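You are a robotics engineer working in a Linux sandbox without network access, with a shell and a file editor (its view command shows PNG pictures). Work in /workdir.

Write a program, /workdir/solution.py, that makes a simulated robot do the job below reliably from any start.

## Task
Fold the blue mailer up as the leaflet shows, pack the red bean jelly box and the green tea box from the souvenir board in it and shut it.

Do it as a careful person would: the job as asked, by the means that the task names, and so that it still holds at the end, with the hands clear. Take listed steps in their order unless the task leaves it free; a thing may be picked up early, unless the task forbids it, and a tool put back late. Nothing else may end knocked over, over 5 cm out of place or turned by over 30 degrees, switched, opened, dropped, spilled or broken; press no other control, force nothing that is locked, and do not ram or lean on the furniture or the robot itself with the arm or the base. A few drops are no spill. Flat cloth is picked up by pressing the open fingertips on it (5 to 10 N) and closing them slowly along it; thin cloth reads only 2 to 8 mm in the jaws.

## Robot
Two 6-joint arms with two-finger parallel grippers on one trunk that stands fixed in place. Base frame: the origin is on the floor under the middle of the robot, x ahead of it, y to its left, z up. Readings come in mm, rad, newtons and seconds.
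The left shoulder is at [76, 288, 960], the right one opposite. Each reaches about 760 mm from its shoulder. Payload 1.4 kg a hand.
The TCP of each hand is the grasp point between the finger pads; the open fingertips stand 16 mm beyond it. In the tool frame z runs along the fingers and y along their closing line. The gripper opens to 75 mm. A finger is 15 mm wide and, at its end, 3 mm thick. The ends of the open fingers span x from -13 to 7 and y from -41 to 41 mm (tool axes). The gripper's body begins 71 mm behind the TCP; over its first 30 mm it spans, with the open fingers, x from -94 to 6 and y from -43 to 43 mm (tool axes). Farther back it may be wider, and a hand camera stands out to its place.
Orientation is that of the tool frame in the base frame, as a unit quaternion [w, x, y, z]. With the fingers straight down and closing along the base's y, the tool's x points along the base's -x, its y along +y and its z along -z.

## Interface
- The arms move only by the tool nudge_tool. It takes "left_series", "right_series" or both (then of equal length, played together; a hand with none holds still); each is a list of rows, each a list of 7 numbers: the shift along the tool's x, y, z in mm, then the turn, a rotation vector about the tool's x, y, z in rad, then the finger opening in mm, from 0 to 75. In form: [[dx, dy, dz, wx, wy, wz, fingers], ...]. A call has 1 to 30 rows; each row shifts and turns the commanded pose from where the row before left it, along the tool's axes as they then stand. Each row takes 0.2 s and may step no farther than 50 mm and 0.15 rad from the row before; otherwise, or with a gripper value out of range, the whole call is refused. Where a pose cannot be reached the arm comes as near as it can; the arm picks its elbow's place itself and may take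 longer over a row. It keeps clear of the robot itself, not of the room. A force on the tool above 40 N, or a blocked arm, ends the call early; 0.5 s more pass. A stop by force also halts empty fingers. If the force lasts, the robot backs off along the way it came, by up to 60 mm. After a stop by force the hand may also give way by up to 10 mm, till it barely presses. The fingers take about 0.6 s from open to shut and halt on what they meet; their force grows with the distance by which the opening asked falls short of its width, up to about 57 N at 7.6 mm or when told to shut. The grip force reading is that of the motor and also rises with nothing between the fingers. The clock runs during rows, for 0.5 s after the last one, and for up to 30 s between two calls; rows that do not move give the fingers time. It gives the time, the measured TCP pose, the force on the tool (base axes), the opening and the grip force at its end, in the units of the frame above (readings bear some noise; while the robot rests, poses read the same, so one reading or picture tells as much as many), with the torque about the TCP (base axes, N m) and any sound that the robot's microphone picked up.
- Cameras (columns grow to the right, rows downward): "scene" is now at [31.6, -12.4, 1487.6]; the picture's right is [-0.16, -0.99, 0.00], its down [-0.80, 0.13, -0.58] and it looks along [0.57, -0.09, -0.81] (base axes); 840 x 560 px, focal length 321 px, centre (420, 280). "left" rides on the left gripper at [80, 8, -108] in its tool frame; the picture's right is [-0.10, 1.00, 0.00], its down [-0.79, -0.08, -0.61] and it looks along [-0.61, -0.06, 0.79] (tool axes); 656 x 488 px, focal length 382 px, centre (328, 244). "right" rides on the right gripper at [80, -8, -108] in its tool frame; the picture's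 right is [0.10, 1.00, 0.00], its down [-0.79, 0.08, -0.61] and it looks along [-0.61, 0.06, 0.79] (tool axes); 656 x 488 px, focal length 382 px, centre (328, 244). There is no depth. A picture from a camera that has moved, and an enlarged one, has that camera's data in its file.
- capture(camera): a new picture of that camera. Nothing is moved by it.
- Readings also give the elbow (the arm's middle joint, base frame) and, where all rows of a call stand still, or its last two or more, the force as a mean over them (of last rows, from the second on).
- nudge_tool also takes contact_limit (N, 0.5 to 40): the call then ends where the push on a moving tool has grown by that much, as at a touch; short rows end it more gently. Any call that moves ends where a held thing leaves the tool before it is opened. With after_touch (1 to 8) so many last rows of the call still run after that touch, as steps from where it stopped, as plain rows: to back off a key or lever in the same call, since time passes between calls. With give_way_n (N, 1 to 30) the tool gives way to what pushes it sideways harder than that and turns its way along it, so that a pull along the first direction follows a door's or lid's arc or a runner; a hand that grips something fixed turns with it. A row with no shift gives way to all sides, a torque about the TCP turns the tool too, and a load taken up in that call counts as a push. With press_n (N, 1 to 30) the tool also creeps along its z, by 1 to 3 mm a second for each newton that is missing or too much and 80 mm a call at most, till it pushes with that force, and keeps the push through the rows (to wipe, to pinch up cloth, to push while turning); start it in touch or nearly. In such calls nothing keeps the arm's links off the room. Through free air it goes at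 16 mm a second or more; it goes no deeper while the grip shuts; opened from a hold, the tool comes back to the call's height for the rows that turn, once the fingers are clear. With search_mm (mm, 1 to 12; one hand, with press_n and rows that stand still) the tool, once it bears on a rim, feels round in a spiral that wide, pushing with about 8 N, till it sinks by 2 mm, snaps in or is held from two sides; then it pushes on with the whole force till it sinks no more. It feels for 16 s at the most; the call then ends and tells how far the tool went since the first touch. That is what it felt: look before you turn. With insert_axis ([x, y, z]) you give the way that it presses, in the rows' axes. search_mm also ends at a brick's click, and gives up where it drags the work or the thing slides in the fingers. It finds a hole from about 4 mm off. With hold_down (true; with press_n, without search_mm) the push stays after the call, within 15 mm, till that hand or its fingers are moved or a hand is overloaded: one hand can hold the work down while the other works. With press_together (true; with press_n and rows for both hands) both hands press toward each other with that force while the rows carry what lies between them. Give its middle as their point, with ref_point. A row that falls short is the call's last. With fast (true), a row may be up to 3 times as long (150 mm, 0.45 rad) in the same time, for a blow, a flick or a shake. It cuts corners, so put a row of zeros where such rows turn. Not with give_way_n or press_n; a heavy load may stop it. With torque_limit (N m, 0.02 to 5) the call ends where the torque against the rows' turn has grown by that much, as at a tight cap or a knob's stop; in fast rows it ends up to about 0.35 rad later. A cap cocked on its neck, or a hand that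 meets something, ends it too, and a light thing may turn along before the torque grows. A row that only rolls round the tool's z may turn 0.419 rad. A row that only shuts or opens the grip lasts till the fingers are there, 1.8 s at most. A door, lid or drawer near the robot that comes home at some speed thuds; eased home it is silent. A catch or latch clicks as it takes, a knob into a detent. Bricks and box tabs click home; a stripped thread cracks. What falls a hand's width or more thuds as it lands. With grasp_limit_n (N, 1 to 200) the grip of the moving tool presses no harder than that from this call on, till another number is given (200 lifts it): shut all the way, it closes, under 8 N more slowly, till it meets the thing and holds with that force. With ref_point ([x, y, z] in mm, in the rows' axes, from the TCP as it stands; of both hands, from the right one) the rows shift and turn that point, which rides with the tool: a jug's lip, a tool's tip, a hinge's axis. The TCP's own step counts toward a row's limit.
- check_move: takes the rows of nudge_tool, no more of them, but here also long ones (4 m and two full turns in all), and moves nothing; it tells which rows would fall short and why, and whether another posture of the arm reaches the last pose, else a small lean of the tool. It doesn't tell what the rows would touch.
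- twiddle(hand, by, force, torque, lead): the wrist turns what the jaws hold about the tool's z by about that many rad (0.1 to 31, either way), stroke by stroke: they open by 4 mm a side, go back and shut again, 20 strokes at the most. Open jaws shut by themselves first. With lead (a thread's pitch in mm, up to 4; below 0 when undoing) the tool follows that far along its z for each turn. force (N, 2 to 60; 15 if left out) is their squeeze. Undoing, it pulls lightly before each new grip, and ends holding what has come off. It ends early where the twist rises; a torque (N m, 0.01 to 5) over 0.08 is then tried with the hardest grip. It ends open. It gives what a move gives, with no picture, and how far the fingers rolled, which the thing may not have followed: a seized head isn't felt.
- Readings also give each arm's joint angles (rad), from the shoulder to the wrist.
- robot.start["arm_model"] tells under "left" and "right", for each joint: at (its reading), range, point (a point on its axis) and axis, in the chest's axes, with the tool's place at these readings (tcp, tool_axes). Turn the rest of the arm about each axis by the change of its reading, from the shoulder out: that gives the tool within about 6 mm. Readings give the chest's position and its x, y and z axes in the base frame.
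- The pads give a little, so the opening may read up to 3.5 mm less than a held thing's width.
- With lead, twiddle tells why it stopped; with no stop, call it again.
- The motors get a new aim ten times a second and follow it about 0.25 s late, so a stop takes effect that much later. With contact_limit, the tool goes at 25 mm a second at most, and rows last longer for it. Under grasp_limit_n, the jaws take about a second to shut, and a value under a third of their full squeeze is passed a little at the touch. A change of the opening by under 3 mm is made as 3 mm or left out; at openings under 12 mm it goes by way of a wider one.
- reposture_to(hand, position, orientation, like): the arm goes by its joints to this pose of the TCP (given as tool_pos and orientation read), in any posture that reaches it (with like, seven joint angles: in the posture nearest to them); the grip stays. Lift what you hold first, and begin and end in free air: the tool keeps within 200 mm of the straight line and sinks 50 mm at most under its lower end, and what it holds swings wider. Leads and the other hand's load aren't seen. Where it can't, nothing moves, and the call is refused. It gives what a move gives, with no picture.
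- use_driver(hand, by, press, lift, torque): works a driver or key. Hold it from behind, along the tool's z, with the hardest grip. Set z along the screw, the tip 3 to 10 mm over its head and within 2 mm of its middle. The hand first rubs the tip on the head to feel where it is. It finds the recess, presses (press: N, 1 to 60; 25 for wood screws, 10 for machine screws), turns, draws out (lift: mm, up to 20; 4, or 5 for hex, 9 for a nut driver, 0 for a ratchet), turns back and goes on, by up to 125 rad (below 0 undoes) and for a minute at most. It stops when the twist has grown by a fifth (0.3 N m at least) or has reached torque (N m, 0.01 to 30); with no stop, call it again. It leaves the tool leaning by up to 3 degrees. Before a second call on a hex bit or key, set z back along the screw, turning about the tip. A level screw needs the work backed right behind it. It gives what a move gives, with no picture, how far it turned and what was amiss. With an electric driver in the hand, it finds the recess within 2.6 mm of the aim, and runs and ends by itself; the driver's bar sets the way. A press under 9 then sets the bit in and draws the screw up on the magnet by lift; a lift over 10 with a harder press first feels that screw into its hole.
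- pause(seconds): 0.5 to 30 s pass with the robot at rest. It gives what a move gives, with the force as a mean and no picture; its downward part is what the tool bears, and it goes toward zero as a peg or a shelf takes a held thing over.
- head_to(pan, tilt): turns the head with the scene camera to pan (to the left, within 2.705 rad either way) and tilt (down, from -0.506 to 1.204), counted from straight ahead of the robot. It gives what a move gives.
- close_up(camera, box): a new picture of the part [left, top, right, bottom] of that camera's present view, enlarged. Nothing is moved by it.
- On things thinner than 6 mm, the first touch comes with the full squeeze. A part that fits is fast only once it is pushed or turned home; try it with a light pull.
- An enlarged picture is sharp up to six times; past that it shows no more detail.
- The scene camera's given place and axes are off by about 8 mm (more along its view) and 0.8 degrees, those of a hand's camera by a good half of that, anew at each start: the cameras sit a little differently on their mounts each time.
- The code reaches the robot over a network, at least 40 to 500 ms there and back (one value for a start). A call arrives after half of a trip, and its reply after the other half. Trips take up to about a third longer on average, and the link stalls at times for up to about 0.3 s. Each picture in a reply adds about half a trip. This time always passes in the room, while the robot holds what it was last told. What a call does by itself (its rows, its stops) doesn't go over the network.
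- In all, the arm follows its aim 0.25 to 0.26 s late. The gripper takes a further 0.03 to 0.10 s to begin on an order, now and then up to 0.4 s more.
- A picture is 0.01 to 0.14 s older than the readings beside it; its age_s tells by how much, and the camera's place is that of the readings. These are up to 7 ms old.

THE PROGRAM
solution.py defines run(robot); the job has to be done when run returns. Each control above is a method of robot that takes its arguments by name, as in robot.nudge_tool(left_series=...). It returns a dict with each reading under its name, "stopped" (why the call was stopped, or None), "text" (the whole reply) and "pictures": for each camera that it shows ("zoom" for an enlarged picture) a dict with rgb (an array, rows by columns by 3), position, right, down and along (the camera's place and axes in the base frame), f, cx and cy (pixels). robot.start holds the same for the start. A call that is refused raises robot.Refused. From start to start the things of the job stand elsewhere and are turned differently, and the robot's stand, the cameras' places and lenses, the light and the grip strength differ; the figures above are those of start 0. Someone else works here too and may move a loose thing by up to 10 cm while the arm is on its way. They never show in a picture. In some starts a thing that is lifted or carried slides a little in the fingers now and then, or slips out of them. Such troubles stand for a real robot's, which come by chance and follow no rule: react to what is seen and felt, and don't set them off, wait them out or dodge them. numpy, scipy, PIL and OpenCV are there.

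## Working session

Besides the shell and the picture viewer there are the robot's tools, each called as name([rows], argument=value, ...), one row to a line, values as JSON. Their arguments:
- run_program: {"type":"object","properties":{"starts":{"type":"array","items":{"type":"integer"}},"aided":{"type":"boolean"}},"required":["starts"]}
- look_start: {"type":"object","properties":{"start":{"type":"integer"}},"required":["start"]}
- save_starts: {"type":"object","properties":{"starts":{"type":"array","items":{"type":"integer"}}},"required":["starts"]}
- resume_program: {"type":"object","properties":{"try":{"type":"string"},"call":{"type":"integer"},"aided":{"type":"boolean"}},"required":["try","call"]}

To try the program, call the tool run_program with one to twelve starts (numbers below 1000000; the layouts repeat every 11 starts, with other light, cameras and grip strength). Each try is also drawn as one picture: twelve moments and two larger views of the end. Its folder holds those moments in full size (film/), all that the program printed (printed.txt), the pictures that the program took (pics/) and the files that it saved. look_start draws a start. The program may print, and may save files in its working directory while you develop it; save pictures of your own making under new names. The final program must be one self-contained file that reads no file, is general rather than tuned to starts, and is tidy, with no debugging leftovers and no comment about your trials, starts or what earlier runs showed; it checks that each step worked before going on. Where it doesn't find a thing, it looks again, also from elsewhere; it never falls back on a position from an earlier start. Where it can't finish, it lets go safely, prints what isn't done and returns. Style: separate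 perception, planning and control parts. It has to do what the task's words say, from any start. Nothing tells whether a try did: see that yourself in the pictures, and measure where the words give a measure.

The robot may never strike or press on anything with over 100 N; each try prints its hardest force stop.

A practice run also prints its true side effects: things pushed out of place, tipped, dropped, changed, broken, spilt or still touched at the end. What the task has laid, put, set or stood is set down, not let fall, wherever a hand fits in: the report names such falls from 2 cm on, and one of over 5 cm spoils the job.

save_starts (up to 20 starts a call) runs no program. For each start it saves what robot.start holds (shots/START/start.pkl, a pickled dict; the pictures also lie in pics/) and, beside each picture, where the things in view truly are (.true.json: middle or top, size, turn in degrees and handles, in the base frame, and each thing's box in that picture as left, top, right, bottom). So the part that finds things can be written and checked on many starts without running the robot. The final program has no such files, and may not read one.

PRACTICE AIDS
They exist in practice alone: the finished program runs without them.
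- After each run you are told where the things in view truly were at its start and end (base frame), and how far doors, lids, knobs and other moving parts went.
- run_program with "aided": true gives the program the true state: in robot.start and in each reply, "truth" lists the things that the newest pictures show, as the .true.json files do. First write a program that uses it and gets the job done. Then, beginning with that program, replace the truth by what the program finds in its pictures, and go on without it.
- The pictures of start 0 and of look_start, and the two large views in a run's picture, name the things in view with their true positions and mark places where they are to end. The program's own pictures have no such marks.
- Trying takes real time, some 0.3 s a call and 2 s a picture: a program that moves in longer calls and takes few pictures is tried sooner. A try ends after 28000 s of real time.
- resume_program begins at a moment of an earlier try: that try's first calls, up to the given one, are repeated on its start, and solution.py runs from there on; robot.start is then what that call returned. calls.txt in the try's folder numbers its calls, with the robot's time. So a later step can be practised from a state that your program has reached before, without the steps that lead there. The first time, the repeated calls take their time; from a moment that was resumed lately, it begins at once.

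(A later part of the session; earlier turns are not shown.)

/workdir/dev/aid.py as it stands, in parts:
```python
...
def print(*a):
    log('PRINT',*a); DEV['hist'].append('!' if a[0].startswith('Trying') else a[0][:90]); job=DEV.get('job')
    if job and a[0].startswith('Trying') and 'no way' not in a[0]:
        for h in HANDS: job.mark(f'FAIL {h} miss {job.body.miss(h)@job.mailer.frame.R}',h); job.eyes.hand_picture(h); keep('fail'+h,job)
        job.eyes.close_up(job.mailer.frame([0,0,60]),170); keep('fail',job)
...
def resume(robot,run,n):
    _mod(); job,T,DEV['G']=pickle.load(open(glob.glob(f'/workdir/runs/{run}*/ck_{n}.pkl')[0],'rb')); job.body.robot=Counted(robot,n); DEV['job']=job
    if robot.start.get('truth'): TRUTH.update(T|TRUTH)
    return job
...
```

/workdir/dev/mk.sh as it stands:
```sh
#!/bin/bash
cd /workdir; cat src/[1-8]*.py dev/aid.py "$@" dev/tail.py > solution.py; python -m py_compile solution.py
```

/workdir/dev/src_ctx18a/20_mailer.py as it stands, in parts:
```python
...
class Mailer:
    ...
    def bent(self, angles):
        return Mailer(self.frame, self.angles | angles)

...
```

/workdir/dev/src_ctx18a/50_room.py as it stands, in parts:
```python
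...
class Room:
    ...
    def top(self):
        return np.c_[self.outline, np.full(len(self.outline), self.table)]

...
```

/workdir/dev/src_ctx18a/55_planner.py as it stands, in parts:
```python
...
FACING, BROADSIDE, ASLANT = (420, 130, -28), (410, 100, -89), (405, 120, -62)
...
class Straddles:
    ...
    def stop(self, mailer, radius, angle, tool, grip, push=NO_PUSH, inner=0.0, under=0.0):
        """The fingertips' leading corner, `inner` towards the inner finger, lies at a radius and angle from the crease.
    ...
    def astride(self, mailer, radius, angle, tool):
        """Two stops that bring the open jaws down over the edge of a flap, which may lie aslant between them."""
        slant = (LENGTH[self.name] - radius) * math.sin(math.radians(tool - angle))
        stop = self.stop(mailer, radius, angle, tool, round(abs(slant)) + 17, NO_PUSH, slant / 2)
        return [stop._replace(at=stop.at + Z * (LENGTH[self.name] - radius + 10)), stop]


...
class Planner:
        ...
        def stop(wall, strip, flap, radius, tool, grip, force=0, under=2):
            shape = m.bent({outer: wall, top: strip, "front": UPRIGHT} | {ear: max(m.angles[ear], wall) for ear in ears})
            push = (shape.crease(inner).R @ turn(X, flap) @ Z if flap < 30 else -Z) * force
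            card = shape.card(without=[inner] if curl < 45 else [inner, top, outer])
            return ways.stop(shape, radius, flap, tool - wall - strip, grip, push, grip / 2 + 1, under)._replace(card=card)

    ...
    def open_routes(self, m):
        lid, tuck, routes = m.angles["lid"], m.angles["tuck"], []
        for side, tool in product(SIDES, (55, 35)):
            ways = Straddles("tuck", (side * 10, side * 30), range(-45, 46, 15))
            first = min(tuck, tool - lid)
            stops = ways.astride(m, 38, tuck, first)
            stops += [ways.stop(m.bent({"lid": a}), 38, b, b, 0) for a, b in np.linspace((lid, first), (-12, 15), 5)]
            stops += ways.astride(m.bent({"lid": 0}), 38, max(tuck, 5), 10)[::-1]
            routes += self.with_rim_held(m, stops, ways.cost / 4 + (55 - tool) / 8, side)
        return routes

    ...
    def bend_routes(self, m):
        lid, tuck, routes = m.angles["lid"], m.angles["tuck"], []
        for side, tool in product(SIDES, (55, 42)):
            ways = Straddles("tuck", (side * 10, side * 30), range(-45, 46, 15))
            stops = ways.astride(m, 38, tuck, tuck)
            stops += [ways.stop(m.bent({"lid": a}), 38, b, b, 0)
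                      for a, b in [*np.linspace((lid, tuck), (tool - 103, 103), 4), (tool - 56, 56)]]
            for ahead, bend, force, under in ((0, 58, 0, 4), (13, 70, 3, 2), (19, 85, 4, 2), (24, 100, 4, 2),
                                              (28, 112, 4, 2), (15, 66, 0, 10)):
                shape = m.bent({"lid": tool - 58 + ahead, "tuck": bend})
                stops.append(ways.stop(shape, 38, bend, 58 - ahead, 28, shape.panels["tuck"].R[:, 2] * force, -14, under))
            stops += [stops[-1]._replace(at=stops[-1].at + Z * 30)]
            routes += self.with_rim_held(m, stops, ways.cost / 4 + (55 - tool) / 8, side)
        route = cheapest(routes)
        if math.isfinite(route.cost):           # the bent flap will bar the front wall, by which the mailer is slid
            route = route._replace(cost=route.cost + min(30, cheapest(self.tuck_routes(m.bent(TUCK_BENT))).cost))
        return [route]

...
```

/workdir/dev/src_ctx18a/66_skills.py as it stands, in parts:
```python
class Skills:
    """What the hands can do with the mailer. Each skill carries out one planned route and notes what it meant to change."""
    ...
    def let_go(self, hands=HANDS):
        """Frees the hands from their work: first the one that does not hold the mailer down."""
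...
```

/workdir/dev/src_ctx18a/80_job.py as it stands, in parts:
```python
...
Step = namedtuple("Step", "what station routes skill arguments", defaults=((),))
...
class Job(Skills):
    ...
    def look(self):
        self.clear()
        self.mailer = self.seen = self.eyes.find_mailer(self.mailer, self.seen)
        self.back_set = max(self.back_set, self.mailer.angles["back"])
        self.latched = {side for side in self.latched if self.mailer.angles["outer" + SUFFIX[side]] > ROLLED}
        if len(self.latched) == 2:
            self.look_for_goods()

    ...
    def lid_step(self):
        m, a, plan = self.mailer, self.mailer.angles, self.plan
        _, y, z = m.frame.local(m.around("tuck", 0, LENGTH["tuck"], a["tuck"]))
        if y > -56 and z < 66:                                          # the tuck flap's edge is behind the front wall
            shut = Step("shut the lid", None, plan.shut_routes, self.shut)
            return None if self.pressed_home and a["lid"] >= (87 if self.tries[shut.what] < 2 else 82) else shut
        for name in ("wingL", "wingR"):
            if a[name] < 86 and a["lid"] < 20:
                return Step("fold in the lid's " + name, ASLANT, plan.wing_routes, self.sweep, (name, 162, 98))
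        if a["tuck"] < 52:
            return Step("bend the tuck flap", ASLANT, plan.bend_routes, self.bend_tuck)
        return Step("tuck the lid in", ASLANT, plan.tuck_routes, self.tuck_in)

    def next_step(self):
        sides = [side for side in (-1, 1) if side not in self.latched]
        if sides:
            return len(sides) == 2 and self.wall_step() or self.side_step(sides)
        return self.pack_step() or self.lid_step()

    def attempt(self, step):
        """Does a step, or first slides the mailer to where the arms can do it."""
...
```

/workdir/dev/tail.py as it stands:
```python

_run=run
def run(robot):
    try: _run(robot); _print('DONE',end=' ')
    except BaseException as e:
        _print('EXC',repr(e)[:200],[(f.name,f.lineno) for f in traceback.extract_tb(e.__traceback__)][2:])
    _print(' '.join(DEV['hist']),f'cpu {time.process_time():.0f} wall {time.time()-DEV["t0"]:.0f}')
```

View /tmp/v4006.png

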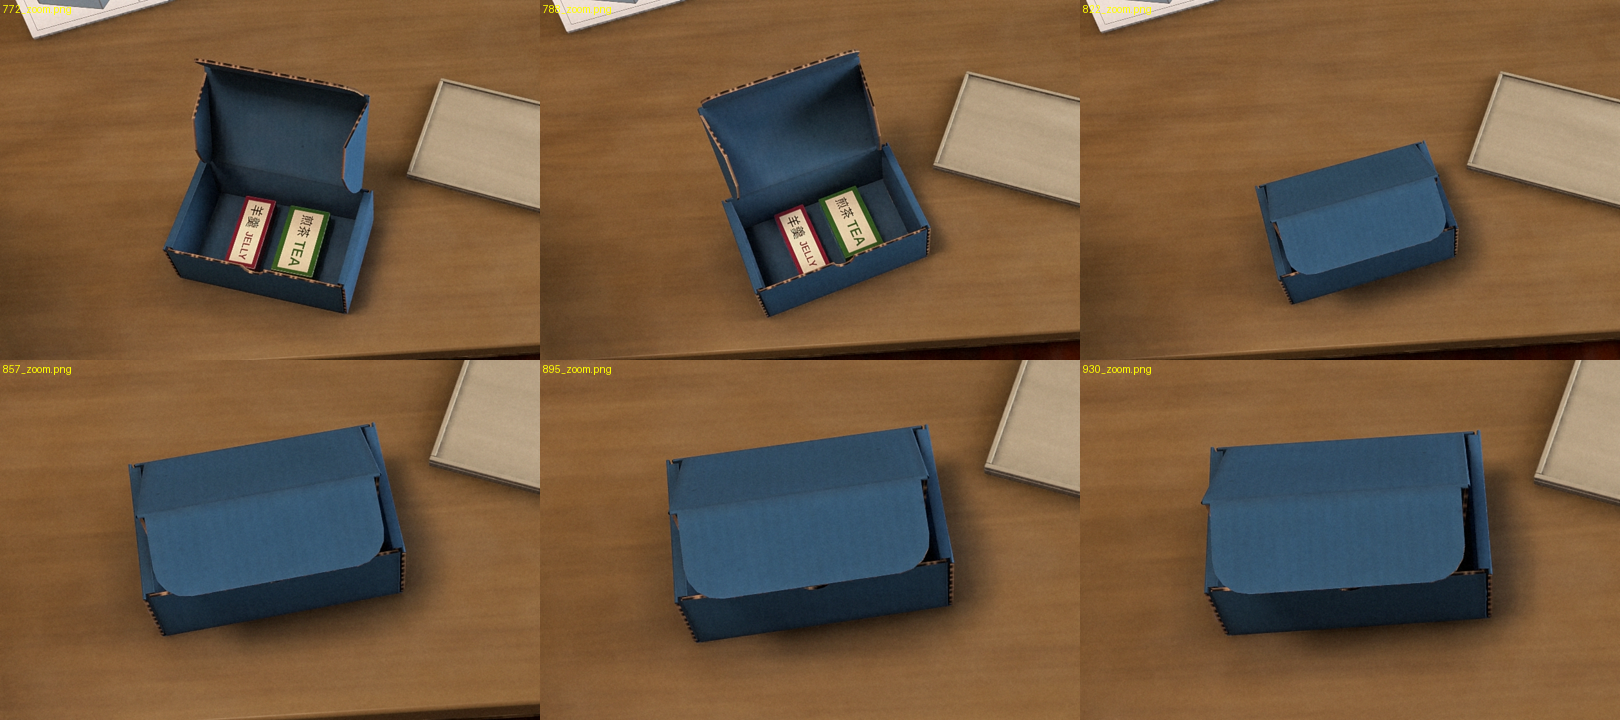

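```bash
cd /workdir && cat > dev/e53.py <<'EOF'
DEV['marks']=False; DEV['cap']=3000
_m0=Skills.mark
def _m1(self,tag,hand=None,name=None,pic=False): return _m0(self,tag,hand,name,DEV['marks'])
Skills.mark=_m1
def _with_marks(name):
    f=getattr(Skills,name)
    def g(self,*a):
        DEV['marks']=True
        try: f(self,*a)
        finally: DEV['marks']=False
    setattr(Skills,name,g)
_with_marks('tuck_in'); _with_marks('pack')
def carry_on(job,most):
    while (step:=job.next_step()) and most:
        most-=1
        try: job.attempt(step)
        except Trouble as t: print(f"Trying to {step.what}: {t}"); job.let_go()
        job.look()
def run(robot):
    carry_on(resume(robot,'104_start4006',735),1)
EOF
bash dev/mk.sh dev/e53.py; grep READY runs/104_*/log.txt | cut -c1-110; grep -A9 "STEP tuck the lid in: left [0-9]" runs/104_start6000/log.txt runs/104_start6006/log.txt | cut -d- -f2- | cut -c1-80
```

```text
runs/104_start2010/log.txt:READY [1.9 0.7 3.8] [ 0.1 -0.1  0. ] 0.01 96.8
runs/104_start4006/log.txt:READY [0.6 7.8 3.4] [-0. -0.  0.] 0.71 92.1
runs/104_start5001/log.txt:READY [-4.2  5.9  4.4] [-0.2  0.   0. ] 0.35 102.1
runs/104_start5009/log.txt:READY [6.5 3.2 2.4] [0.2 0.  0. ] 0.26 93.3
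runs/104_start5011/log.txt:READY [ 5.7 11.6  1. ] [-0.2  0.2  0. ] 1.23 83.1
runs/104_start6000/log.txt:READY [-1.7  6.   5.1] [-0.  -0.1  0. ] 0.72 107.8
runs/104_start6004/log.txt:READY [-0.5  7.   4.3] [0. 0. 0.] 1.21 88.1
runs/104_start6005/log.txt:READY [-0.5  8.4  2.8] [-0.1 -0.1  0. ] 0.79 84.3
runs/104_start6006/log.txt:READY [8.6 4.2 2.2] [0. 0. 0.] 0.88 111.2
runs/104_start6007/log.txt:READY [4.1 3.2 6.1] [ 0. -0.  0.] 0.65 89.6
runs/104_start6009/log.txt:READY [15.1  3.4 -1.1] [-0.3  0.5  0. ] 0.6 103.5
runs/104_start6015/log.txt:READY [1.2 6.1 4. ] [0. 0. 0.] 1.1 100.9
runs/104_start6000/log.txt:STEP tuck the lid in: left 5.4 5.4 #701 t=1434
  tuck_in #712 [ 44  57 193] g74/0 F7,14
  tuck_in #715 [ 44  21 166] g62/0 F1,13
  tuck_in #718 [ 45   5 145] g56/1 F4,14
  tuck_in #721 [ 45 -10 125] g47/3 F6,14
  STOP 722 stopped in row 2 (left hand): the held thing left the tool; the comma
  tuck_in #725 [ 45 -22 106] g46/1 F5,11
  tuck_in #726 [ 44 -27  91] g46/2 F5,12
  tuck_in #729 [ 45 -30  85] g45/1 F6,11
  tuck_in #731 [ 17 -45 104] g54/0 F5,11
-
runs/104_start6006/log.txt:STEP tuck the lid in: left 3.0 3.0 #708 t=1537
  tuck_in #719 [ 26  62 195] g75/0 F3,14
  tuck_in #722 [ 25  24 167] g64/0 F1,14
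  tuck_in #724 [ 24   2 143] g56/0 F5,14
  tuck_in #727 [ 25 -15 121] g48/1 F7,14
  tuck_in #730 [ 25 -23 103] g46/2 F4,14
  tuck_in #731 [ 25 -28  88] g46/1 F5,15
  tuck_in #732 [ 26 -29  82] g46/1 F5,15
  tuck_in #734 [ 12 -34 118] g55/0 F7,14
SAW #741 0.62 lid=70 tuck=101 
```

resume_program(try="104_start4006", call=735, aided=true)

```text
start 4006: the program ran to its end; ended at 1485 s after 52 calls; force stops 0; side effects: none; picture: runs/105_start4006/film.png
truly, at the start (base frame, mm): blue mailer middle [422.0, 282.0, 746.0], turned -55.0 degrees; red bean jelly box middle [566.0, -69.0, 761.0], turned 166.0 degrees; blue mailer inside top [426.0, 284.0, 748.0], turned -55.0 degrees; green tea box middle [542.0, -168.0, 762.0], turned 166.0 degrees; blue mailer front wall middle [350.0, 231.0, 746.0], turned to 0.0 degrees (shut 90.0, open 0.0); blue mailer left front ear middle [284.0, 326.0, 746.0], turned to -0.0 degrees (shut 90.0, open 0.0); blue mailer right front ear middle [417.0, 138.0, 746.0], turned to -0.0 degrees (shut 90.0, open 0.0); blue mailer left outer wall middle [350.0, 385.0, 746.0], turned to -0.0 degrees (shut 90.0, open 0.0); blue mailer right outer wall middle [495.0, 179.0, 746.0], turned to -0.0 degrees (shut 90.0, open 0.0); blue mailer left wall top middle [329.0, 414.0, 746.0], turned to 0.0 degrees (shut 90.0, open 0.0); blue mailer back wall middle [495.0, 333.0, 746.0], turned to -0.0 degrees (shut 90.0, open 0.0); blue mailer right wall top middle [515.0, 150.0, 746.0], turned to 0.0 degrees (shut 90.0, open 0.0); blue mailer left inner wall middle [309.0, 443.0, 746.0], turned to 0.0 degrees (shut 90.0, open 0.0); blue mailer left back ear middle [428.0, 427.0, 746.0], turned to 0.0 degrees (shut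 90.0, open 0.0); blue mailer right back ear middle [560.0, 238.0, 746.0], turned to 0.0 degrees (shut 90.0, open 0.0); blue mailer right inner wall middle [536.0, 121.0, 746.0], turned to 0.0 degrees (shut 90.0, open 0.0)
truly, at the end (base frame, mm): blue mailer middle [414.0, 117.0, 746.0], turned -71.0 degrees; blue mailer left wall top middle [384.0, 202.0, 811.0], turned to 90.9 degrees (shut 90.0, open 0.0); blue mailer left lid wing middle [386.0, 190.0, 827.0], turned to 98.6 degrees (shut 90.0, open 0.0); blue mailer left outer wall middle [383.0, 205.0, 779.0], turned to 89.6 degrees (shut 90.0, open 0.0); blue mailer left inner wall middle [385.0, 198.0, 779.0], turned to 88.5 degrees (shut 90.0, open 0.0); blue mailer tuck flap middle [360.0, 98.0, 870.0], turned to 56.4 degrees (shut 90.0, open 0.0); blue mailer lid middle [426.0, 121.0, 845.0], turned to 51.8 degrees (shut 90.0, open 0.0); blue mailer front wall middle [361.0, 98.0, 779.0], turned to 90.6 degrees (shut 90.0, open 0.0)
truly, parts that move: blue mailer front wall turns from 90 (shut) to 0 (open) degrees: 0 at the start, 0 to 142 on the way, 90.6 at the end; blue mailer left front ear turns from 90 (shut) to 0 (open) degrees: -0 at the start, -11.6 to 151.4 on the way, 89.5 at the end; blue mailer right front ear turns from 90 (shut) to 0 (open) degrees: -0 at the start, -11.6 to 149 on the way, 89.5 at the end; blue mailer left outer wall turns from 90 (shut) to 0 (open) degrees: -0 at the start, -0.1 to 90.4 on the way, 89.6 at the end; blue mailer right outer wall turns from 90 (shut) to 0 (open) degrees: -0 at the start, -0.1 to 90.4 on the way, 89.6 at the end; blue mailer left wall top turns from 90 (shut) to 0 (open) degrees: 0 at the start, 0 to 98.1 on the way, 90.9 at the end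; blue mailer back wall turns from 90 (shut) to 0 (open) degrees: -0 at the start, -0.2 to 149.7 on the way, 89.9 at the end; blue mailer right wall top turns from 90 (shut) to 0 (open) degrees: 0 at the start, -0.3 to 98.6 on the way, 81.2 at the end
DONE tuck-lid cpu 6 wall 1935
```

```bash
cd /workdir; cat runs/105_start4006/log.txt | cut -c1-220; ls runs/105_start4006/pics | grep png | tail -22 | tr '\n' ' '
```

```text
STEP tuck the lid in: left 4.2 4.2 #735 t=1415
  tuck_in #746 [ 25 117 192] g75/0 F4,13 back=89 bearR=90 fearR=90 front=90 gw=-152 gx=418 gy=88 gz=759 innerR=98 lid=-22 outerR=90 rw=-152 rx=392 ry=139 rz=757 topL=91 topR=81 tuck=56 wingL=99 wingR=98 x=401 y=110 yaw=-
  tuck_in #751 [ 23  52 176] g65/0 F8,12 back=91 lid=7 tuck=58
  tuck_in #756 [ 27  10 151] g57/1 F5,12 lid=31 tuck=66
  tuck_in #761 [ 26 -19 122] g49/3 F9,12 back=89 lid=61 tuck=73
  tuck_in #766 [ 18 -19 100] g46/1 F4,12 gw=-160 gx=428 gy=92 lid=76 rw=-159 rx=408 ry=146 tuck=75 x=414 y=117 yaw=-71
  tuck_in #771 [ 19 -26  87] g46/1 F6,13 lid=84 tuck=67
  tuck_in #775 [ 26 -30  85] g46/0 F7,12 tuck=65
  tuck_in #779 [ 12 -34 120] g55/0 F6,11 lid=60 tuck=60
SAW #787 0.61 back=89 bearL=90 bearR=90 fearL=90 fearR=90 front=88 innerL=96 innerR=96 lid=53 outerL=90 outerR=90 topL=83 topR=83 tuck=56 wingL=98 wingR=98 x=416 y=125 yaw=-70 
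798_zoom.png 810_left.png 811_zoom.png 815_left.png 816_zoom.png 820_left.png 821_zoom.png 825_left.png 826_zoom.png 830_left.png 831_zoom.png 835_left.png 836_zoom.png 839_left.png 840_zoom.png 843_left.png 844_zoom.png 849_scene.png 850_zoom.png 
```

```bash
cd /workdir && cat > /tmp/v4.py <<'EOF'
import sys,os
from PIL import Image, ImageDraw
d=sys.argv[1]; fs=sys.argv[2:]
W,H=540,380
im=Image.new('RGB',(W*3,H*((len(fs)+2)//3)))
for k,f in enumerate(fs):
    p=Image.open(f'runs/{d}/pics/{f}.png').convert('RGB').resize((W,H)); ImageDraw.Draw(p).text((3,3),f,fill=(255,255,0)); im.paste(p,((k%3)*W,(k//3)*H))
im.save('/tmp/v.png')
EOF
python /tmp/v4.py 105_start4006 821_zoom 826_zoom 831_zoom 820_left 825_left 830_left
```

```text
(no output)
```

View /tmp/v.png

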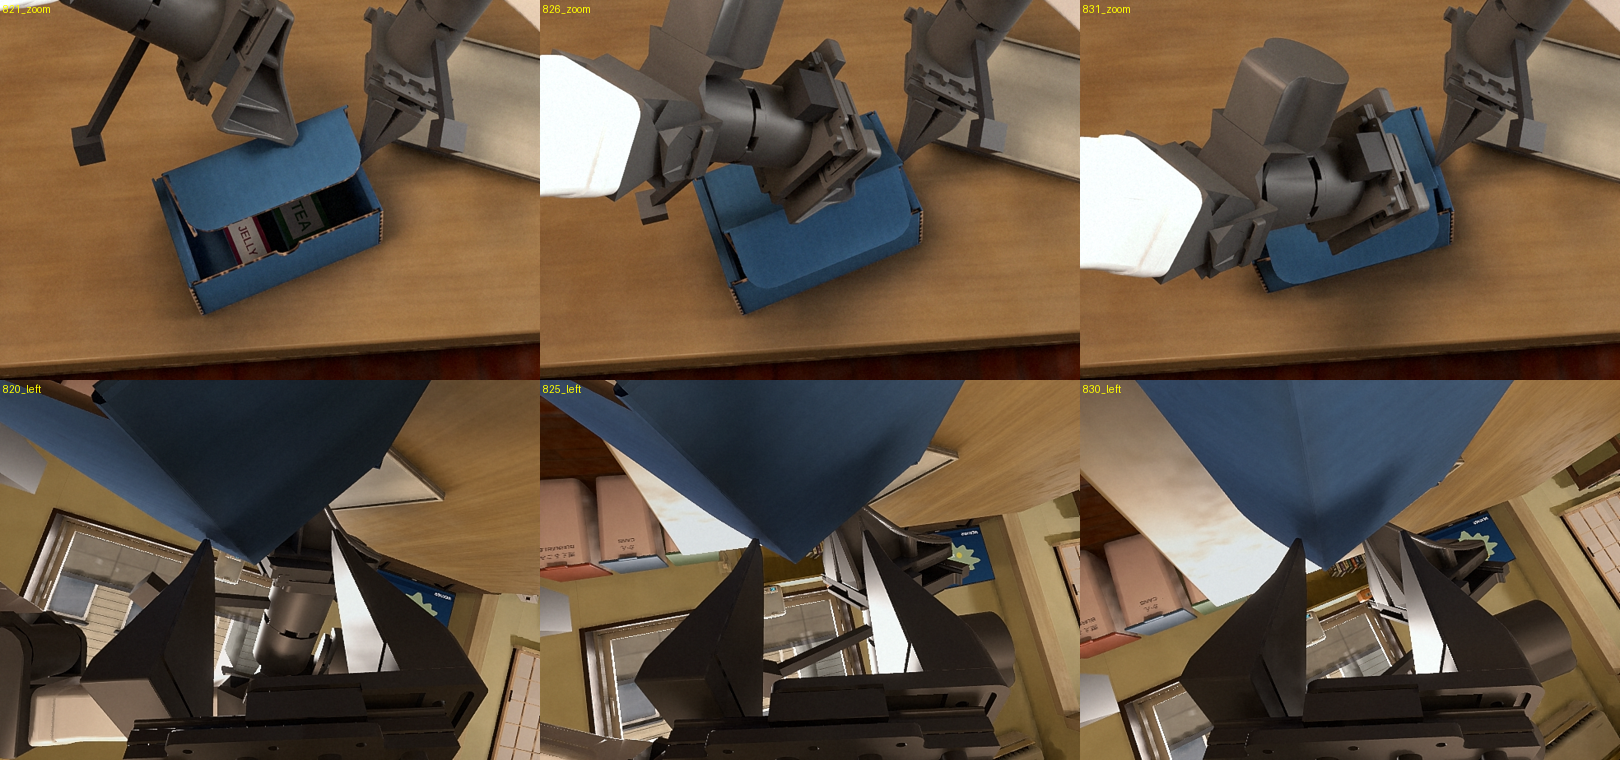

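```bash
cd /workdir && cat > dev/tk.py <<'EOF'
import glob,re,sys
rows=[]
for f in sorted(glob.glob('runs/08[5-9]*/log.txt')+glob.glob('runs/09*/log.txt')+glob.glob('runs/1*/log.txt')):
    s={}; step=None; out=[]
    for l in open(f):
        if l.startswith('STEP'):
            if step: out.append(f"{step}>{s.get('lid')}/{s.get('tuck')}")
            w=l.split(':')[1].split(); step={'bend the':'B','tuck the':'T'}.get(l[5:13]); step=step and step+w[0][0]+w[1]
        elif 'SLIDE' in l: step=None
        elif l.startswith('SAW'): s.update(re.findall(r'(\w+)=(-?\d+)',l))
    if out: rows.append(f[5:-8].replace('start','')+' '+' '.join(out[:3]))
for k in range(0,len(rows),3): print(' | '.join(r.ljust(42) for r in rows[k:k+3]))
EOF
python dev/tk.py; grep -n "def strength" -A8 src/*.py; grep -n "def rest_angle" -A4 src/*.py; grep -n '"tuck"\|"lid"\|"wing' src/20_mailer.py
```

```text
085_33 Bl1.0>6/65 Tl5.4>68/102             | 085_34 Bl0.6>5/67 Tl3.6>64/103             | 085_35 Bl2.2>5/61 Tr6.1>87/91             
085_37 Bl0.8>5/65 Tl5.4>70/102             | 085_38 Bl0.7>5/64 Tl4.1>68/102             | 085_39 Bl1.0>5/67 Tl2.9>67/102            
085_41 Bl0.8>6/67 Tl4.2>62/104             | 085_42 Bl0.2>3/67 Tl2.0>71/101             | 085_43 Bl0.1>6/67 Tl2.2>66/103            
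086_44 Bl0.9>3/65 Tl3.0>70/101             | 086_46 Bl1.8>5/66 Tl7.2>69/102             | 086_47 Br2.5>None/61 Tl4.2>68/102         
086_48 Bl0.9>5/65 Tl7.2>69/102             | 086_49 Bl0.7>5/66 Tl3.3>70/102             | 086_50 Bl1.0>5/66 Tl2.2>72/-18 Bl0.8>72/-23
086_51 Bl1.4>3/67 Tl2.9>69/102             | 086_52 Bl0.7>6/66 Tl4.3>68/102             | 086_53 Bl0.2>5/67 Tl2.0>66/103            
086_54 Bl0.1>5/65 Tl3.0>71/101             | 086_62 Bl0.4>5/67 Tl5.9>88/90              | 087_55 Bl7.4>5/61 Tl3.0>87/91             
087_56 Bl4.6>5/66 Tl4.3>69/102             | 087_57 Bl2.7>6/66 Tl2.9>87/91              | 087_58 Bl3.7>6/65 Tl4.2>56/80             
087_59 Bl5.9>5/66 Tl2.9>70/102             | 087_60 Bl5.0>5/61 Tl5.7>70/102             | 087_61 Bl2.1>5/64 Tl2.8>69/102            
087_63 Bl3.9>5/65 Tl5.4>41/77 Tl1.6>67/102 | 087_64 Bl1.6>3/65 Tl2.2>71/101             | 087_65 Bl4.3>5/65 Tl4.0>70/102            
087_67 Bl3.9>3/67 Tl4.3>67/102             | 088_66 Bl7.4>3/60 Tl2.9>68/102             | 088_68 Bl2.8>6/65 Tl2.9>67/102            
088_69 Bl6.4>3/66 Tl4.2>66/103             | 088_70 Bl7.4>3/61 Tl6.7>67/102             | 088_71 Bl3.5>5/66 Tl4.6>69/102            
088_72 Bl3.8>4/66 Tl5.4>69/102             | 088_74 Bl4.1>6/66 Tl5.4>42/80 Tl1.7>88/90  | 088_75 Bl1.6>6/67 Tl2.0>67/102            
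088_76 Bl2.0>5/64 Tl2.9>70/102             | 088_83 Bl2.8>5/66 Tl2.4>36/75              | 088_84 Bl5.1>5/67 Tl2.9>69/102            
089_106 Bl7.6>3/62 Tl2.9>87/91             | 089_117 Bl4.5>3/65 Tl2.9>68/102            | 089_128 Bl2.0>5/64 Tl2.9>70/101           
089_77 Bl7.4>4/61 Tl3.0>72/101             | 089_78 Bl3.2>3/67 Tl4.6>70/102             | 089_79 Bl4.9>5/67 Tl5.4>69/102            
089_80 Bl7.0>5/66 Tl4.2>66/103             | 089_81 Bl4.4>6/67 Tl3.0>67/102             | 089_82 Bl5.7>5/64 Tl5.4>62/104            
089_85 Bl3.8>5/66 Tl5.2>64/103             | 089_94 Bl2.8>5/65 Tl2.0>69/102             | 089_96 Bl3.9>6/65 Tl5.4>37/68 Tl2.9>48/73 
091_3001 Bl3.7>5/67 Tl3.1>47/67 Tl-0.2>68/102 | 091_3002 Bl2.0>6/66 Tl2.9>40/66 Tl0.3>68/102 | 091_3003 Bl6.3>6/67 Tl2.9>42/67 Tl1.5>69/102
091_3004 Bl3.6>5/67 Tl4.3>69/102           | 091_3005 Bl2.7>6/65 Tl2.9>70/102           | 091_3006 Bl7.4>1/66 Tl4.2>86/91           
091_3007 Bl5.7>5/67 Tl3.0>67/102           | 091_3008 Bl4.1>3/66 Tl8.0>21/69 Tl2.9>33/76 | 091_3009 Bl2.5>5/64 Tl3.0>80/66           
104_4006 Bl7.2>-21/58 Tl4.2>54/55 Tl0.3>54/55 | 104_5001 Bl5.9>5/66 Tl2.2>66/103           | 104_5009 Bl5.9>5/66 Tl3.0>69/102          
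104_5011 Bl2.7>5/67 Tl2.5>37/79            | 104_6000 Bl6.2>5/65 Tl5.4>69/102           | 104_6004 Bl3.1>5/68 Tl3.3>67/102          
104_6005 Bl2.7>6/64 Tl3.0>87/91            | 104_6006 Bl6.7>4/60 Tl3.0>70/101           | 104_6007 Bl3.2>5/68 Tl6.4>87/90           
104_6009 Bl3.7>5/65 Tl3.0>87/91            | 104_6015 Bl1.7>5/64 Tl1.8>64/103          
src/20_mailer.py:99:def strength(name):
src/20_mailer.py-100-    """The moment (N mm) under which a crease gives way; it has bent by SPRING degrees by then."""
src/20_mailer.py-101-    return 1.1 * np.ptp(np.array(PANELS[name].outline) @ np.abs(PANELS[name].outward[::-1]))
src/20_mailer.py-102-
src/20_mailer.py-103-
src/20_mailer.py-104-class Mailer:
src/20_mailer.py-105-    """The mailer as it stands: its frame and the angle of each crease (0 is flat)."""
src/20_mailer.py-106-
src/20_mailer.py-107-    def __init__(self, frame, angles=None):
src/20_mailer.py:94:def rest_angle(top):
src/20_mailer.py-95-    """Where a crease comes to rest after it has been bent this far."""
src/20_mailer.py-96-    return 0.6 * (top - 13)
src/20_mailer.py-97-
src/20_mailer.py-98-
12:HANDLES = {"front": 0, "tuck": 6, "wingL": 14, "wingR": 14, "fearL": 20, "fearR": 20}
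31:        "lid": Panel("back", (0, 121.5), (0, 1), [(-83, 122), (83, 122), (83, 232.3), (-83, 232.3)]),
32:        "tuck": Panel("lid", (0, 231), (0, 1), [(-78, 232.3), (78, 232.3), *corner, *mirrored(corner)]),
42:                ("wing", "lid", (82, 188), wing)):
124:            if name == "lid" or self.angles["outerL"] < 80 and self.angles["outerR"] < 80:
```

```bash
cd /workdir && python - <<'EOF'
p='src/55_planner.py'; s=open(p).read()
a='''            stops = ways.astride(m, 38, tuck, tuck)
            stops += [ways.stop(m.bent({"lid": a}), 38, b, b, 0)
                      for a, b in [*np.linspace((lid, tuck), (tool - 103, 103), 4), (tool - 56, 56)]]
'''
b='''            first = min(tuck, tool - lid)
            stops = ways.astride(m, 38, tuck, first)
            stops += [ways.stop(m.bent({"lid": a}), 38, b, b, 0)
                      for a, b in [*np.linspace((lid, first), (tool - 103, 103), 4), (tool - 56, 56)]]
'''
assert a in s; open(p,'w').write(s.replace(a,b))
p='src/80_job.py'; s=open(p).read()
a='''        if a["tuck"] < 52:
            return Step("bend the tuck flap", ASLANT, plan.bend_routes, self.bend_tuck)
'''
b='''        bend = Step("bend the tuck flap", ASLANT, plan.bend_routes, self.bend_tuck)
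        if a["tuck"] < 62 - 2 * self.tries[bend.what]:                  # the fingertip would slide up it
            return bend
'''
assert a in s; open(p,'w').write(s.replace(a,b))
EOF
cat > dev/e54.py <<'EOF'
_with_marks('bend_tuck')
def run(robot):
    carry_on(resume(robot,'104_start4006',735),6)
EOF
cat > dev/e55.py <<'EOF'
_with_marks('bend_tuck')
def run(robot):
    job=resume(robot,'104_start4006',735); job.tries["bend the tuck flap"]=6
    carry_on(job,1); job.tries["bend the tuck flap"]=1
    carry_on(job,7)
EOF
bash dev/mk.sh dev/e53.py dev/e54.py
```

```text
(no output)
```

resume_program(try="104_start4006", call=735, aided=true)

```text
start 4006: the program ran to its end; ended at 1617 s after 129 calls; force stops 0; side effects: none; picture: runs/106_start4006/film.png
truly, at the start (base frame, mm): blue mailer middle [422.0, 282.0, 746.0], turned -55.0 degrees; red bean jelly box middle [566.0, -69.0, 761.0], turned 166.0 degrees; blue mailer inside top [426.0, 284.0, 748.0], turned -55.0 degrees; green tea box middle [542.0, -168.0, 762.0], turned 166.0 degrees; blue mailer front wall middle [350.0, 231.0, 746.0], turned to 0.0 degrees (shut 90.0, open 0.0); blue mailer left front ear middle [284.0, 326.0, 746.0], turned to -0.0 degrees (shut 90.0, open 0.0); blue mailer right front ear middle [417.0, 138.0, 746.0], turned to -0.0 degrees (shut 90.0, open 0.0); blue mailer left outer wall middle [350.0, 385.0, 746.0], turned to -0.0 degrees (shut 90.0, open 0.0); blue mailer right outer wall middle [495.0, 179.0, 746.0], turned to -0.0 degrees (shut 90.0, open 0.0); blue mailer left wall top middle [329.0, 414.0, 746.0], turned to 0.0 degrees (shut 90.0, open 0.0); blue mailer back wall middle [495.0, 333.0, 746.0], turned to -0.0 degrees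 (shut 90.0, open 0.0); blue mailer right wall top middle [515.0, 150.0, 746.0], turned to 0.0 degrees (shut 90.0, open 0.0); blue mailer left inner wall middle [309.0, 443.0, 746.0], turned to 0.0 degrees (shut 90.0, open 0.0); blue mailer left back ear middle [428.0, 427.0, 746.0], turned to 0.0 degrees (shut 90.0, open 0.0); blue mailer right back ear middle [560.0, 238.0, 746.0], turned to 0.0 degrees (shut 90.0, open 0.0); blue mailer right inner wall middle [536.0, 121.0, 746.0], turned to 0.0 degrees (shut 90.0, open 0.0)
truly, at the end (base frame, mm): blue mailer middle [401.0, 111.0, 746.0], turned -63.0 degrees; blue mailer left wall top middle [361.0, 191.0, 811.0], turned to 90.9 degrees (shut 90.0, open 0.0); blue mailer left outer wall middle [359.0, 194.0, 779.0], turned to 89.6 degrees (shut 90.0, open 0.0); blue mailer left inner wall middle [363.0, 188.0, 779.0], turned to 88.4 degrees (shut 90.0, open 0.0); blue mailer left lid wing middle [367.0, 181.0, 785.0], turned to 98.5 degrees (shut 90.0, open 0.0); blue mailer left front ear middle [333.0, 177.0, 778.0], turned to 89.5 degrees (shut 90.0, open 0.0); blue mailer lid middle [402.0, 111.0, 809.0], turned to 91.3 degrees (shut 90.0, open 0.0); blue mailer back wall middle [451.0, 136.0, 779.0], turned to 91.1 degrees (shut 90.0, open 0.0)
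truly, parts that move: blue mailer front wall turns from 90 (shut) to 0 (open) degrees: 0 at the start, 0 to 89.8 on the way, 89.2 at the end; blue mailer left front ear turns from 90 (shut) to 0 (open) degrees: -0 at the start, -0 to 89.5 on the way, 89.5 at the end; blue mailer right front ear turns from 90 (shut) to 0 (open) degrees: -0 at the start, -0 to 90 on the way, 89.5 at the end; blue mailer left outer wall turns from 90 (shut) to 0 (open) degrees: -0 at the start, -0 to 89.6 on the way, 89.6 at the end; blue mailer right outer wall turns from 90 (shut) to 0 (open) degrees: -0 at the start, -0 to 90.4 on the way, 89.6 at the end; blue mailer left wall top turns from 90 (shut) to 0 (open) degrees: 0 at the start, 0 to 91 on the way, 90.9 at the end; blue mailer back wall turns from 90 (shut) to 0 (open) degrees: -0 at the start, -0 to 91.2 on the way, 91.1 at the end; blue mailer right wall top turns from 90 (shut) to 0 (open) degrees: 0 at the start, 0 to 81.3 on the way, 81.3 at the end
DONE bend-tuck tuck-lid shut-lid shut-lid cpu 14 wall 300
```

```bash
cd /workdir && bash dev/mk.sh dev/e53.py dev/e55.py; cat > dev/sl.sh <<'EOF'
sed 's/ \(back\|bear.\|fear.\|front\|inner.\|outer.\|top.\|[gr][wxyz]\)=[-0-9]*//g' "$@" | cut -c1-130
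EOF
bash dev/sl.sh runs/106_start4006/log.txt
```

```text
STEP bend the tuck flap: left 2.0 2.0 #735 t=1415
  take #749 [ 10  74 202] g16/0 F4,13 lid=-22 tuck=56 wingL=99 wingR=98 x=401 y=110 yaw=-63
  take #752 [ 10  74 201] g2/50 F2,12 
  take #755 [ 10  74 201] g2/50 F2,13 
  bend_tuck #758 [ 12 104 165] g2/50 F6,13 lid=-45 tuck=101
  bend_tuck #762 [ 14  28 196] g28/0 F3,13 lid=-15 tuck=66
  bend_tuck #765 [ 12  -6 171] g28/0 F4,13 lid=-3 tuck=86
  bend_tuck #768 [ 13 -18 154] g28/1 F4,11 lid=3 tuck=97
  bend_tuck #771 [ 12 -22 142] g28/1 F3,13 lid=7 tuck=105
  bend_tuck #774 [ 12 -21 134] g28/0 F5,13 lid=8 tuck=112
  bend_tuck #779 [  9 -33 198] g28/0 F2,12 lid=1 tuck=67
SAW #787 0.74 lid=4 tuck=66 wingL=99 wingR=99 x=405 y=119 yaw=-63 
STEP tuck the lid in: left 2.9 2.9 #787 t=1487
  tuck_in #802 [ 24  59 191] g74/0 F6,14 
  tuck_in #807 [ 24  23 164] g62/0 F1,14 lid=18 tuck=82
  tuck_in #812 [ 26   3 142] g56/0 F3,15 lid=21 tuck=100
  tuck_in #817 [ 28 -10 125] g46/1 F7,15 lid=34 tuck=114
  tuck_in #820 [ 27 -20 105] g46/2 F5,14 lid=50
  tuck_in #823 [ 27 -27  89] g46/2 F5,15 lid=61
  tuck_in #826 [ 27 -30  82] g43/3 F5,14 lid=69 tuck=111
  tuck_in #830 [  9 -50 107] g55/0 F5,14 lid=68 tuck=104
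SAW #838 0.71 lid=70 tuck=101 
STEP shut the lid: left 0.0 0.0 #838 t=1556
  shut #845 [ -2 -30  63] g0/39 F12,4
  shut #847 [  0 -31  95] g0/39 F4,4
SAW #851 0.67 lid=87 tuck=91 
STEP shut the lid: left 0.0 0.0 #851 t=1587
  shut #858 [ -8 -33  62] g0/38 F10,5
  shut #860 [  0 -30  94] g0/39 F3,5
SAW #864 0.64  
```

resume_program(try="104_start4006", call=735, aided=true)

```text
start 4006: the program ran to its end; ended at 1815 s after 278 calls; force stops 0; side effects: none; picture: runs/107_start4006/film.png
truly, at the start (base frame, mm): blue mailer middle [422.0, 282.0, 746.0], turned -55.0 degrees; red bean jelly box middle [566.0, -69.0, 761.0], turned 166.0 degrees; blue mailer inside top [426.0, 284.0, 748.0], turned -55.0 degrees; green tea box middle [542.0, -168.0, 762.0], turned 166.0 degrees; blue mailer front wall middle [350.0, 231.0, 746.0], turned to 0.0 degrees (shut 90.0, open 0.0); blue mailer left front ear middle [284.0, 326.0, 746.0], turned to -0.0 degrees (shut 90.0, open 0.0); blue mailer right front ear middle [417.0, 138.0, 746.0], turned to -0.0 degrees (shut 90.0, open 0.0); blue mailer left outer wall middle [350.0, 385.0, 746.0], turned to -0.0 degrees (shut 90.0, open 0.0); blue mailer right outer wall middle [495.0, 179.0, 746.0], turned to -0.0 degrees (shut 90.0, open 0.0); blue mailer left wall top middle [329.0, 414.0, 746.0], turned to 0.0 degrees (shut 90.0, open 0.0); blue mailer back wall middle [495.0, 333.0, 746.0], turned to -0.0 degrees (shut 90.0, open 0.0); blue mailer right wall top middle [515.0, 150.0, 746.0], turned to 0.0 degrees (shut 90.0, open 0.0); blue mailer left inner wall middle [309.0, 443.0, 746.0], turned to 0.0 degrees (shut 90.0, open 0.0); blue mailer left back ear middle [428.0, 427.0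, 746.0], turned to 0.0 degrees (shut 90.0, open 0.0); blue mailer right back ear middle [560.0, 238.0, 746.0], turned to 0.0 degrees (shut 90.0, open 0.0); blue mailer right inner wall middle [536.0, 121.0, 746.0], turned to 0.0 degrees (shut 90.0, open 0.0)
truly, at the end (base frame, mm): blue mailer middle [449.0, 129.0, 746.0], turned -80.0 degrees; blue mailer left wall top middle [433.0, 217.0, 811.0], turned to 90.8 degrees (shut 90.0, open 0.0); blue mailer left front ear middle [402.0, 212.0, 778.0], turned to 89.5 degrees (shut 90.0, open 0.0); blue mailer left outer wall middle [433.0, 221.0, 779.0], turned to 89.6 degrees (shut 90.0, open 0.0); blue mailer left inner wall middle [434.0, 214.0, 779.0], turned to 88.6 degrees (shut 90.0, open 0.0); blue mailer left lid wing middle [437.0, 206.0, 785.0], turned to 98.4 degrees (shut 90.0, open 0.0); blue mailer lid middle [450.0, 129.0, 809.0], turned to 91.5 degrees (shut 90.0, open 0.0); blue mailer front wall middle [393.0, 119.0, 779.0], turned to 89.5 degrees (shut 90.0, open 0.0); blue mailer tuck flap middle [396.0, 119.0, 778.0], turned to 88.1 degrees (shut 90.0, open 0.0)
truly, parts that move: blue mailer front wall turns from 90 (shut) to 0 (open) degrees: 0 at the start, 0 to 91.2 on the way, 89.5 at the end; blue mailer left front ear turns from 90 (shut) to 0 (open) degrees: -0 at the start, -0 to 89.5 on the way, 89.5 at the end; blue mailer right front ear turns from 90 (shut) to 0 (open) degrees: -0 at the start, -0 to 90 on the way, 89.5 at the end; blue mailer left outer wall turns from 90 (shut) to 0 (open) degrees: -0 at the start, -0 to 89.6 on the way, 89.6 at the end; blue mailer right outer wall turns from 90 (shut) to 0 (open) degrees: -0 at the start, -0 to 90.4 on the way, 89.6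 at the end; blue mailer left wall top turns from 90 (shut) to 0 (open) degrees: 0 at the start, 0 to 91 on the way, 90.8 at the end; blue mailer back wall turns from 90 (shut) to 0 (open) degrees: -0 at the start, -0 to 91.2 on the way, 90.9 at the end; blue mailer right wall top turns from 90 (shut) to 0 (open) degrees: 0 at the start, 0 to 86.5 on the way, 86.5 at the end
DONE tuck-lid bend-tuck bend-tuck tuck-lid tuck-lid shut-lid cpu 28 wall 725
```

```bash
cd /workdir && cp dev/sol_103.py solution.py; bash dev/sl.sh runs/107_start4006/log.txt | tail -n +10
```

```text
SAW #789 0.64 lid=53 tuck=56 wingL=98 wingR=98 x=418 y=126 yaw=-69 
STEP bend the tuck flap: left 3.4 3.4 #789 t=1487
  take #804 [  8 -69 116] g35/0 F2,12 lid=52 tuck=56
  take #807 [  8 -69 114] g20/2 F3,13 
  take #810 [  5 -56 158] g2/50 F3,10 tuck=1 x=429 y=121 yaw=-72
  bend_tuck #813 [ 15 108 174] g2/50 F7,11 lid=-39 tuck=98
  bend_tuck #817 [  9  30 193] g28/0 F2,11 lid=-2 tuck=57
  bend_tuck #820 [  8  -6 169] g28/0 F3,11 lid=14 tuck=66
  bend_tuck #823 [  7 -19 150] g28/0 F4,11 lid=20 tuck=81
  bend_tuck #826 [  7 -21 139] g28/0 F4,11 lid=24 tuck=90
  bend_tuck #829 [  6 -20 130] g28/0 F4,11 lid=25 tuck=99
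  bend_tuck #835 [ 15 -34 199] g28/0 F2,10 lid=6 tuck=57
  SHORT 838 left hand out of reach, approached as far as the arm can row 5 (row 5: the arm would meet the other arm; short by 4.0 
SAW #844 0.67 lid=8 x=432 y=130 yaw=-72 
STEP bend the tuck flap: left 3.1 3.1 #844 t=1567
  take #855 [  9  10 189] g21/0 F4,15 
  take #858 [  9  13 195] g2/50 F2,14 tuck=50
  take #861 [  9  16 196] g2/50 F4,14 
  bend_tuck #864 [ 10 107 164] g2/50 F7,14 lid=-42 tuck=99 yaw=-74
  bend_tuck #868 [ 11  29 190] g28/0 F2,13 lid=-5 tuck=58
  bend_tuck #871 [ 10  -4 171] g28/0 F3,13 lid=10 tuck=70 y=123
  bend_tuck #874 [ 11 -19 153] g28/0 F5,14 lid=16 tuck=86
  bend_tuck #877 [ 10 -22 141] g28/0 F7,13 lid=20 tuck=98
  bend_tuck #880 [ 10 -21 134] g28/0 F5,14 lid=22 tuck=106
  bend_tuck #885 [ 11 -30 196] g28/0 F5,14 lid=6 tuck=65
SAW #893 0.67 tuck=65 
STEP tuck the lid in: left 5.3 5.3 #893 t=1639
  tuck_in #901 [ 44  52 182] g75/0 F8,13 
  tuck_in #906 [ 45  18 158] g62/0 F2,14 lid=26 tuck=67
  tuck_in #911 [ 46  -1 144] g55/1 F5,12 lid=41 tuck=73
  tuck_in #916 [ 46 -19 123] g48/2 F8,12 lid=59 tuck=91
  tuck_in #921 [ 41 -24 103] g45/1 F5,12 lid=73 tuck=87 x=441 y=126 yaw=-77
  tuck_in #926 [ 43 -31  88] g45/1 F9,13 lid=83 tuck=72 x=443
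  tuck_in #929 [ 45 -30  85] g45/2 F9,11 x=445
  tuck_in #933 [ 21 -27 117] g55/0 F4,13 lid=63 tuck=71
SAW #941 0.57 lid=52 tuck=56 x=449 y=134 yaw=-77 ERR tuck-9
SAW #942 0.56 tuck=64 
SAW #943 0.25 lid=37 tuck=78 wingR=-2 x=673 y=794 yaw=-80 ERR x-591 y+369 yaw-3 lid-14 tuck+13
STEP tuck the lid in: left 1.1 1.1 #943 t=1707
  tuck_in #958 [ 28 -26 126] g75/0 F5,14 lid=51 tuck=65
  tuck_in #963 [ 25 -23 120] g64/0 F3,14 lid=53 tuck=69
  tuck_in #968 [ 25 -20 120] g57/2 F2,13 tuck=83
  tuck_in #973 [ 24 -17 119] g48/2 F5,13 tuck=100
  tuck_in #978 [ 22 -25 101] g45/1 F8,12 lid=65 tuck=103 x=448 y=128 yaw=-79
  tuck_in #983 [ 23 -29  88] g48/1 F4,12 lid=74
  tuck_in #988 [ 23 -32  78] g45/1 F2,13 lid=78 tuck=99
  tuck_in #992 [ 26 -37 121] g55/0 F4,13 lid=75
SAW #1001 0.69 lid=75 tuck=99 wingR=98 x=453 y=138 
STEP shut the lid: left 0.0 0.0 #1001 t=1785
  shut #1007 [ -4 -33  62] g0/34 F13,4
  shut #1009 [ -1 -30  95] g0/34 F2,4
SAW #1013 0.65 lid=91 tuck=88 
```

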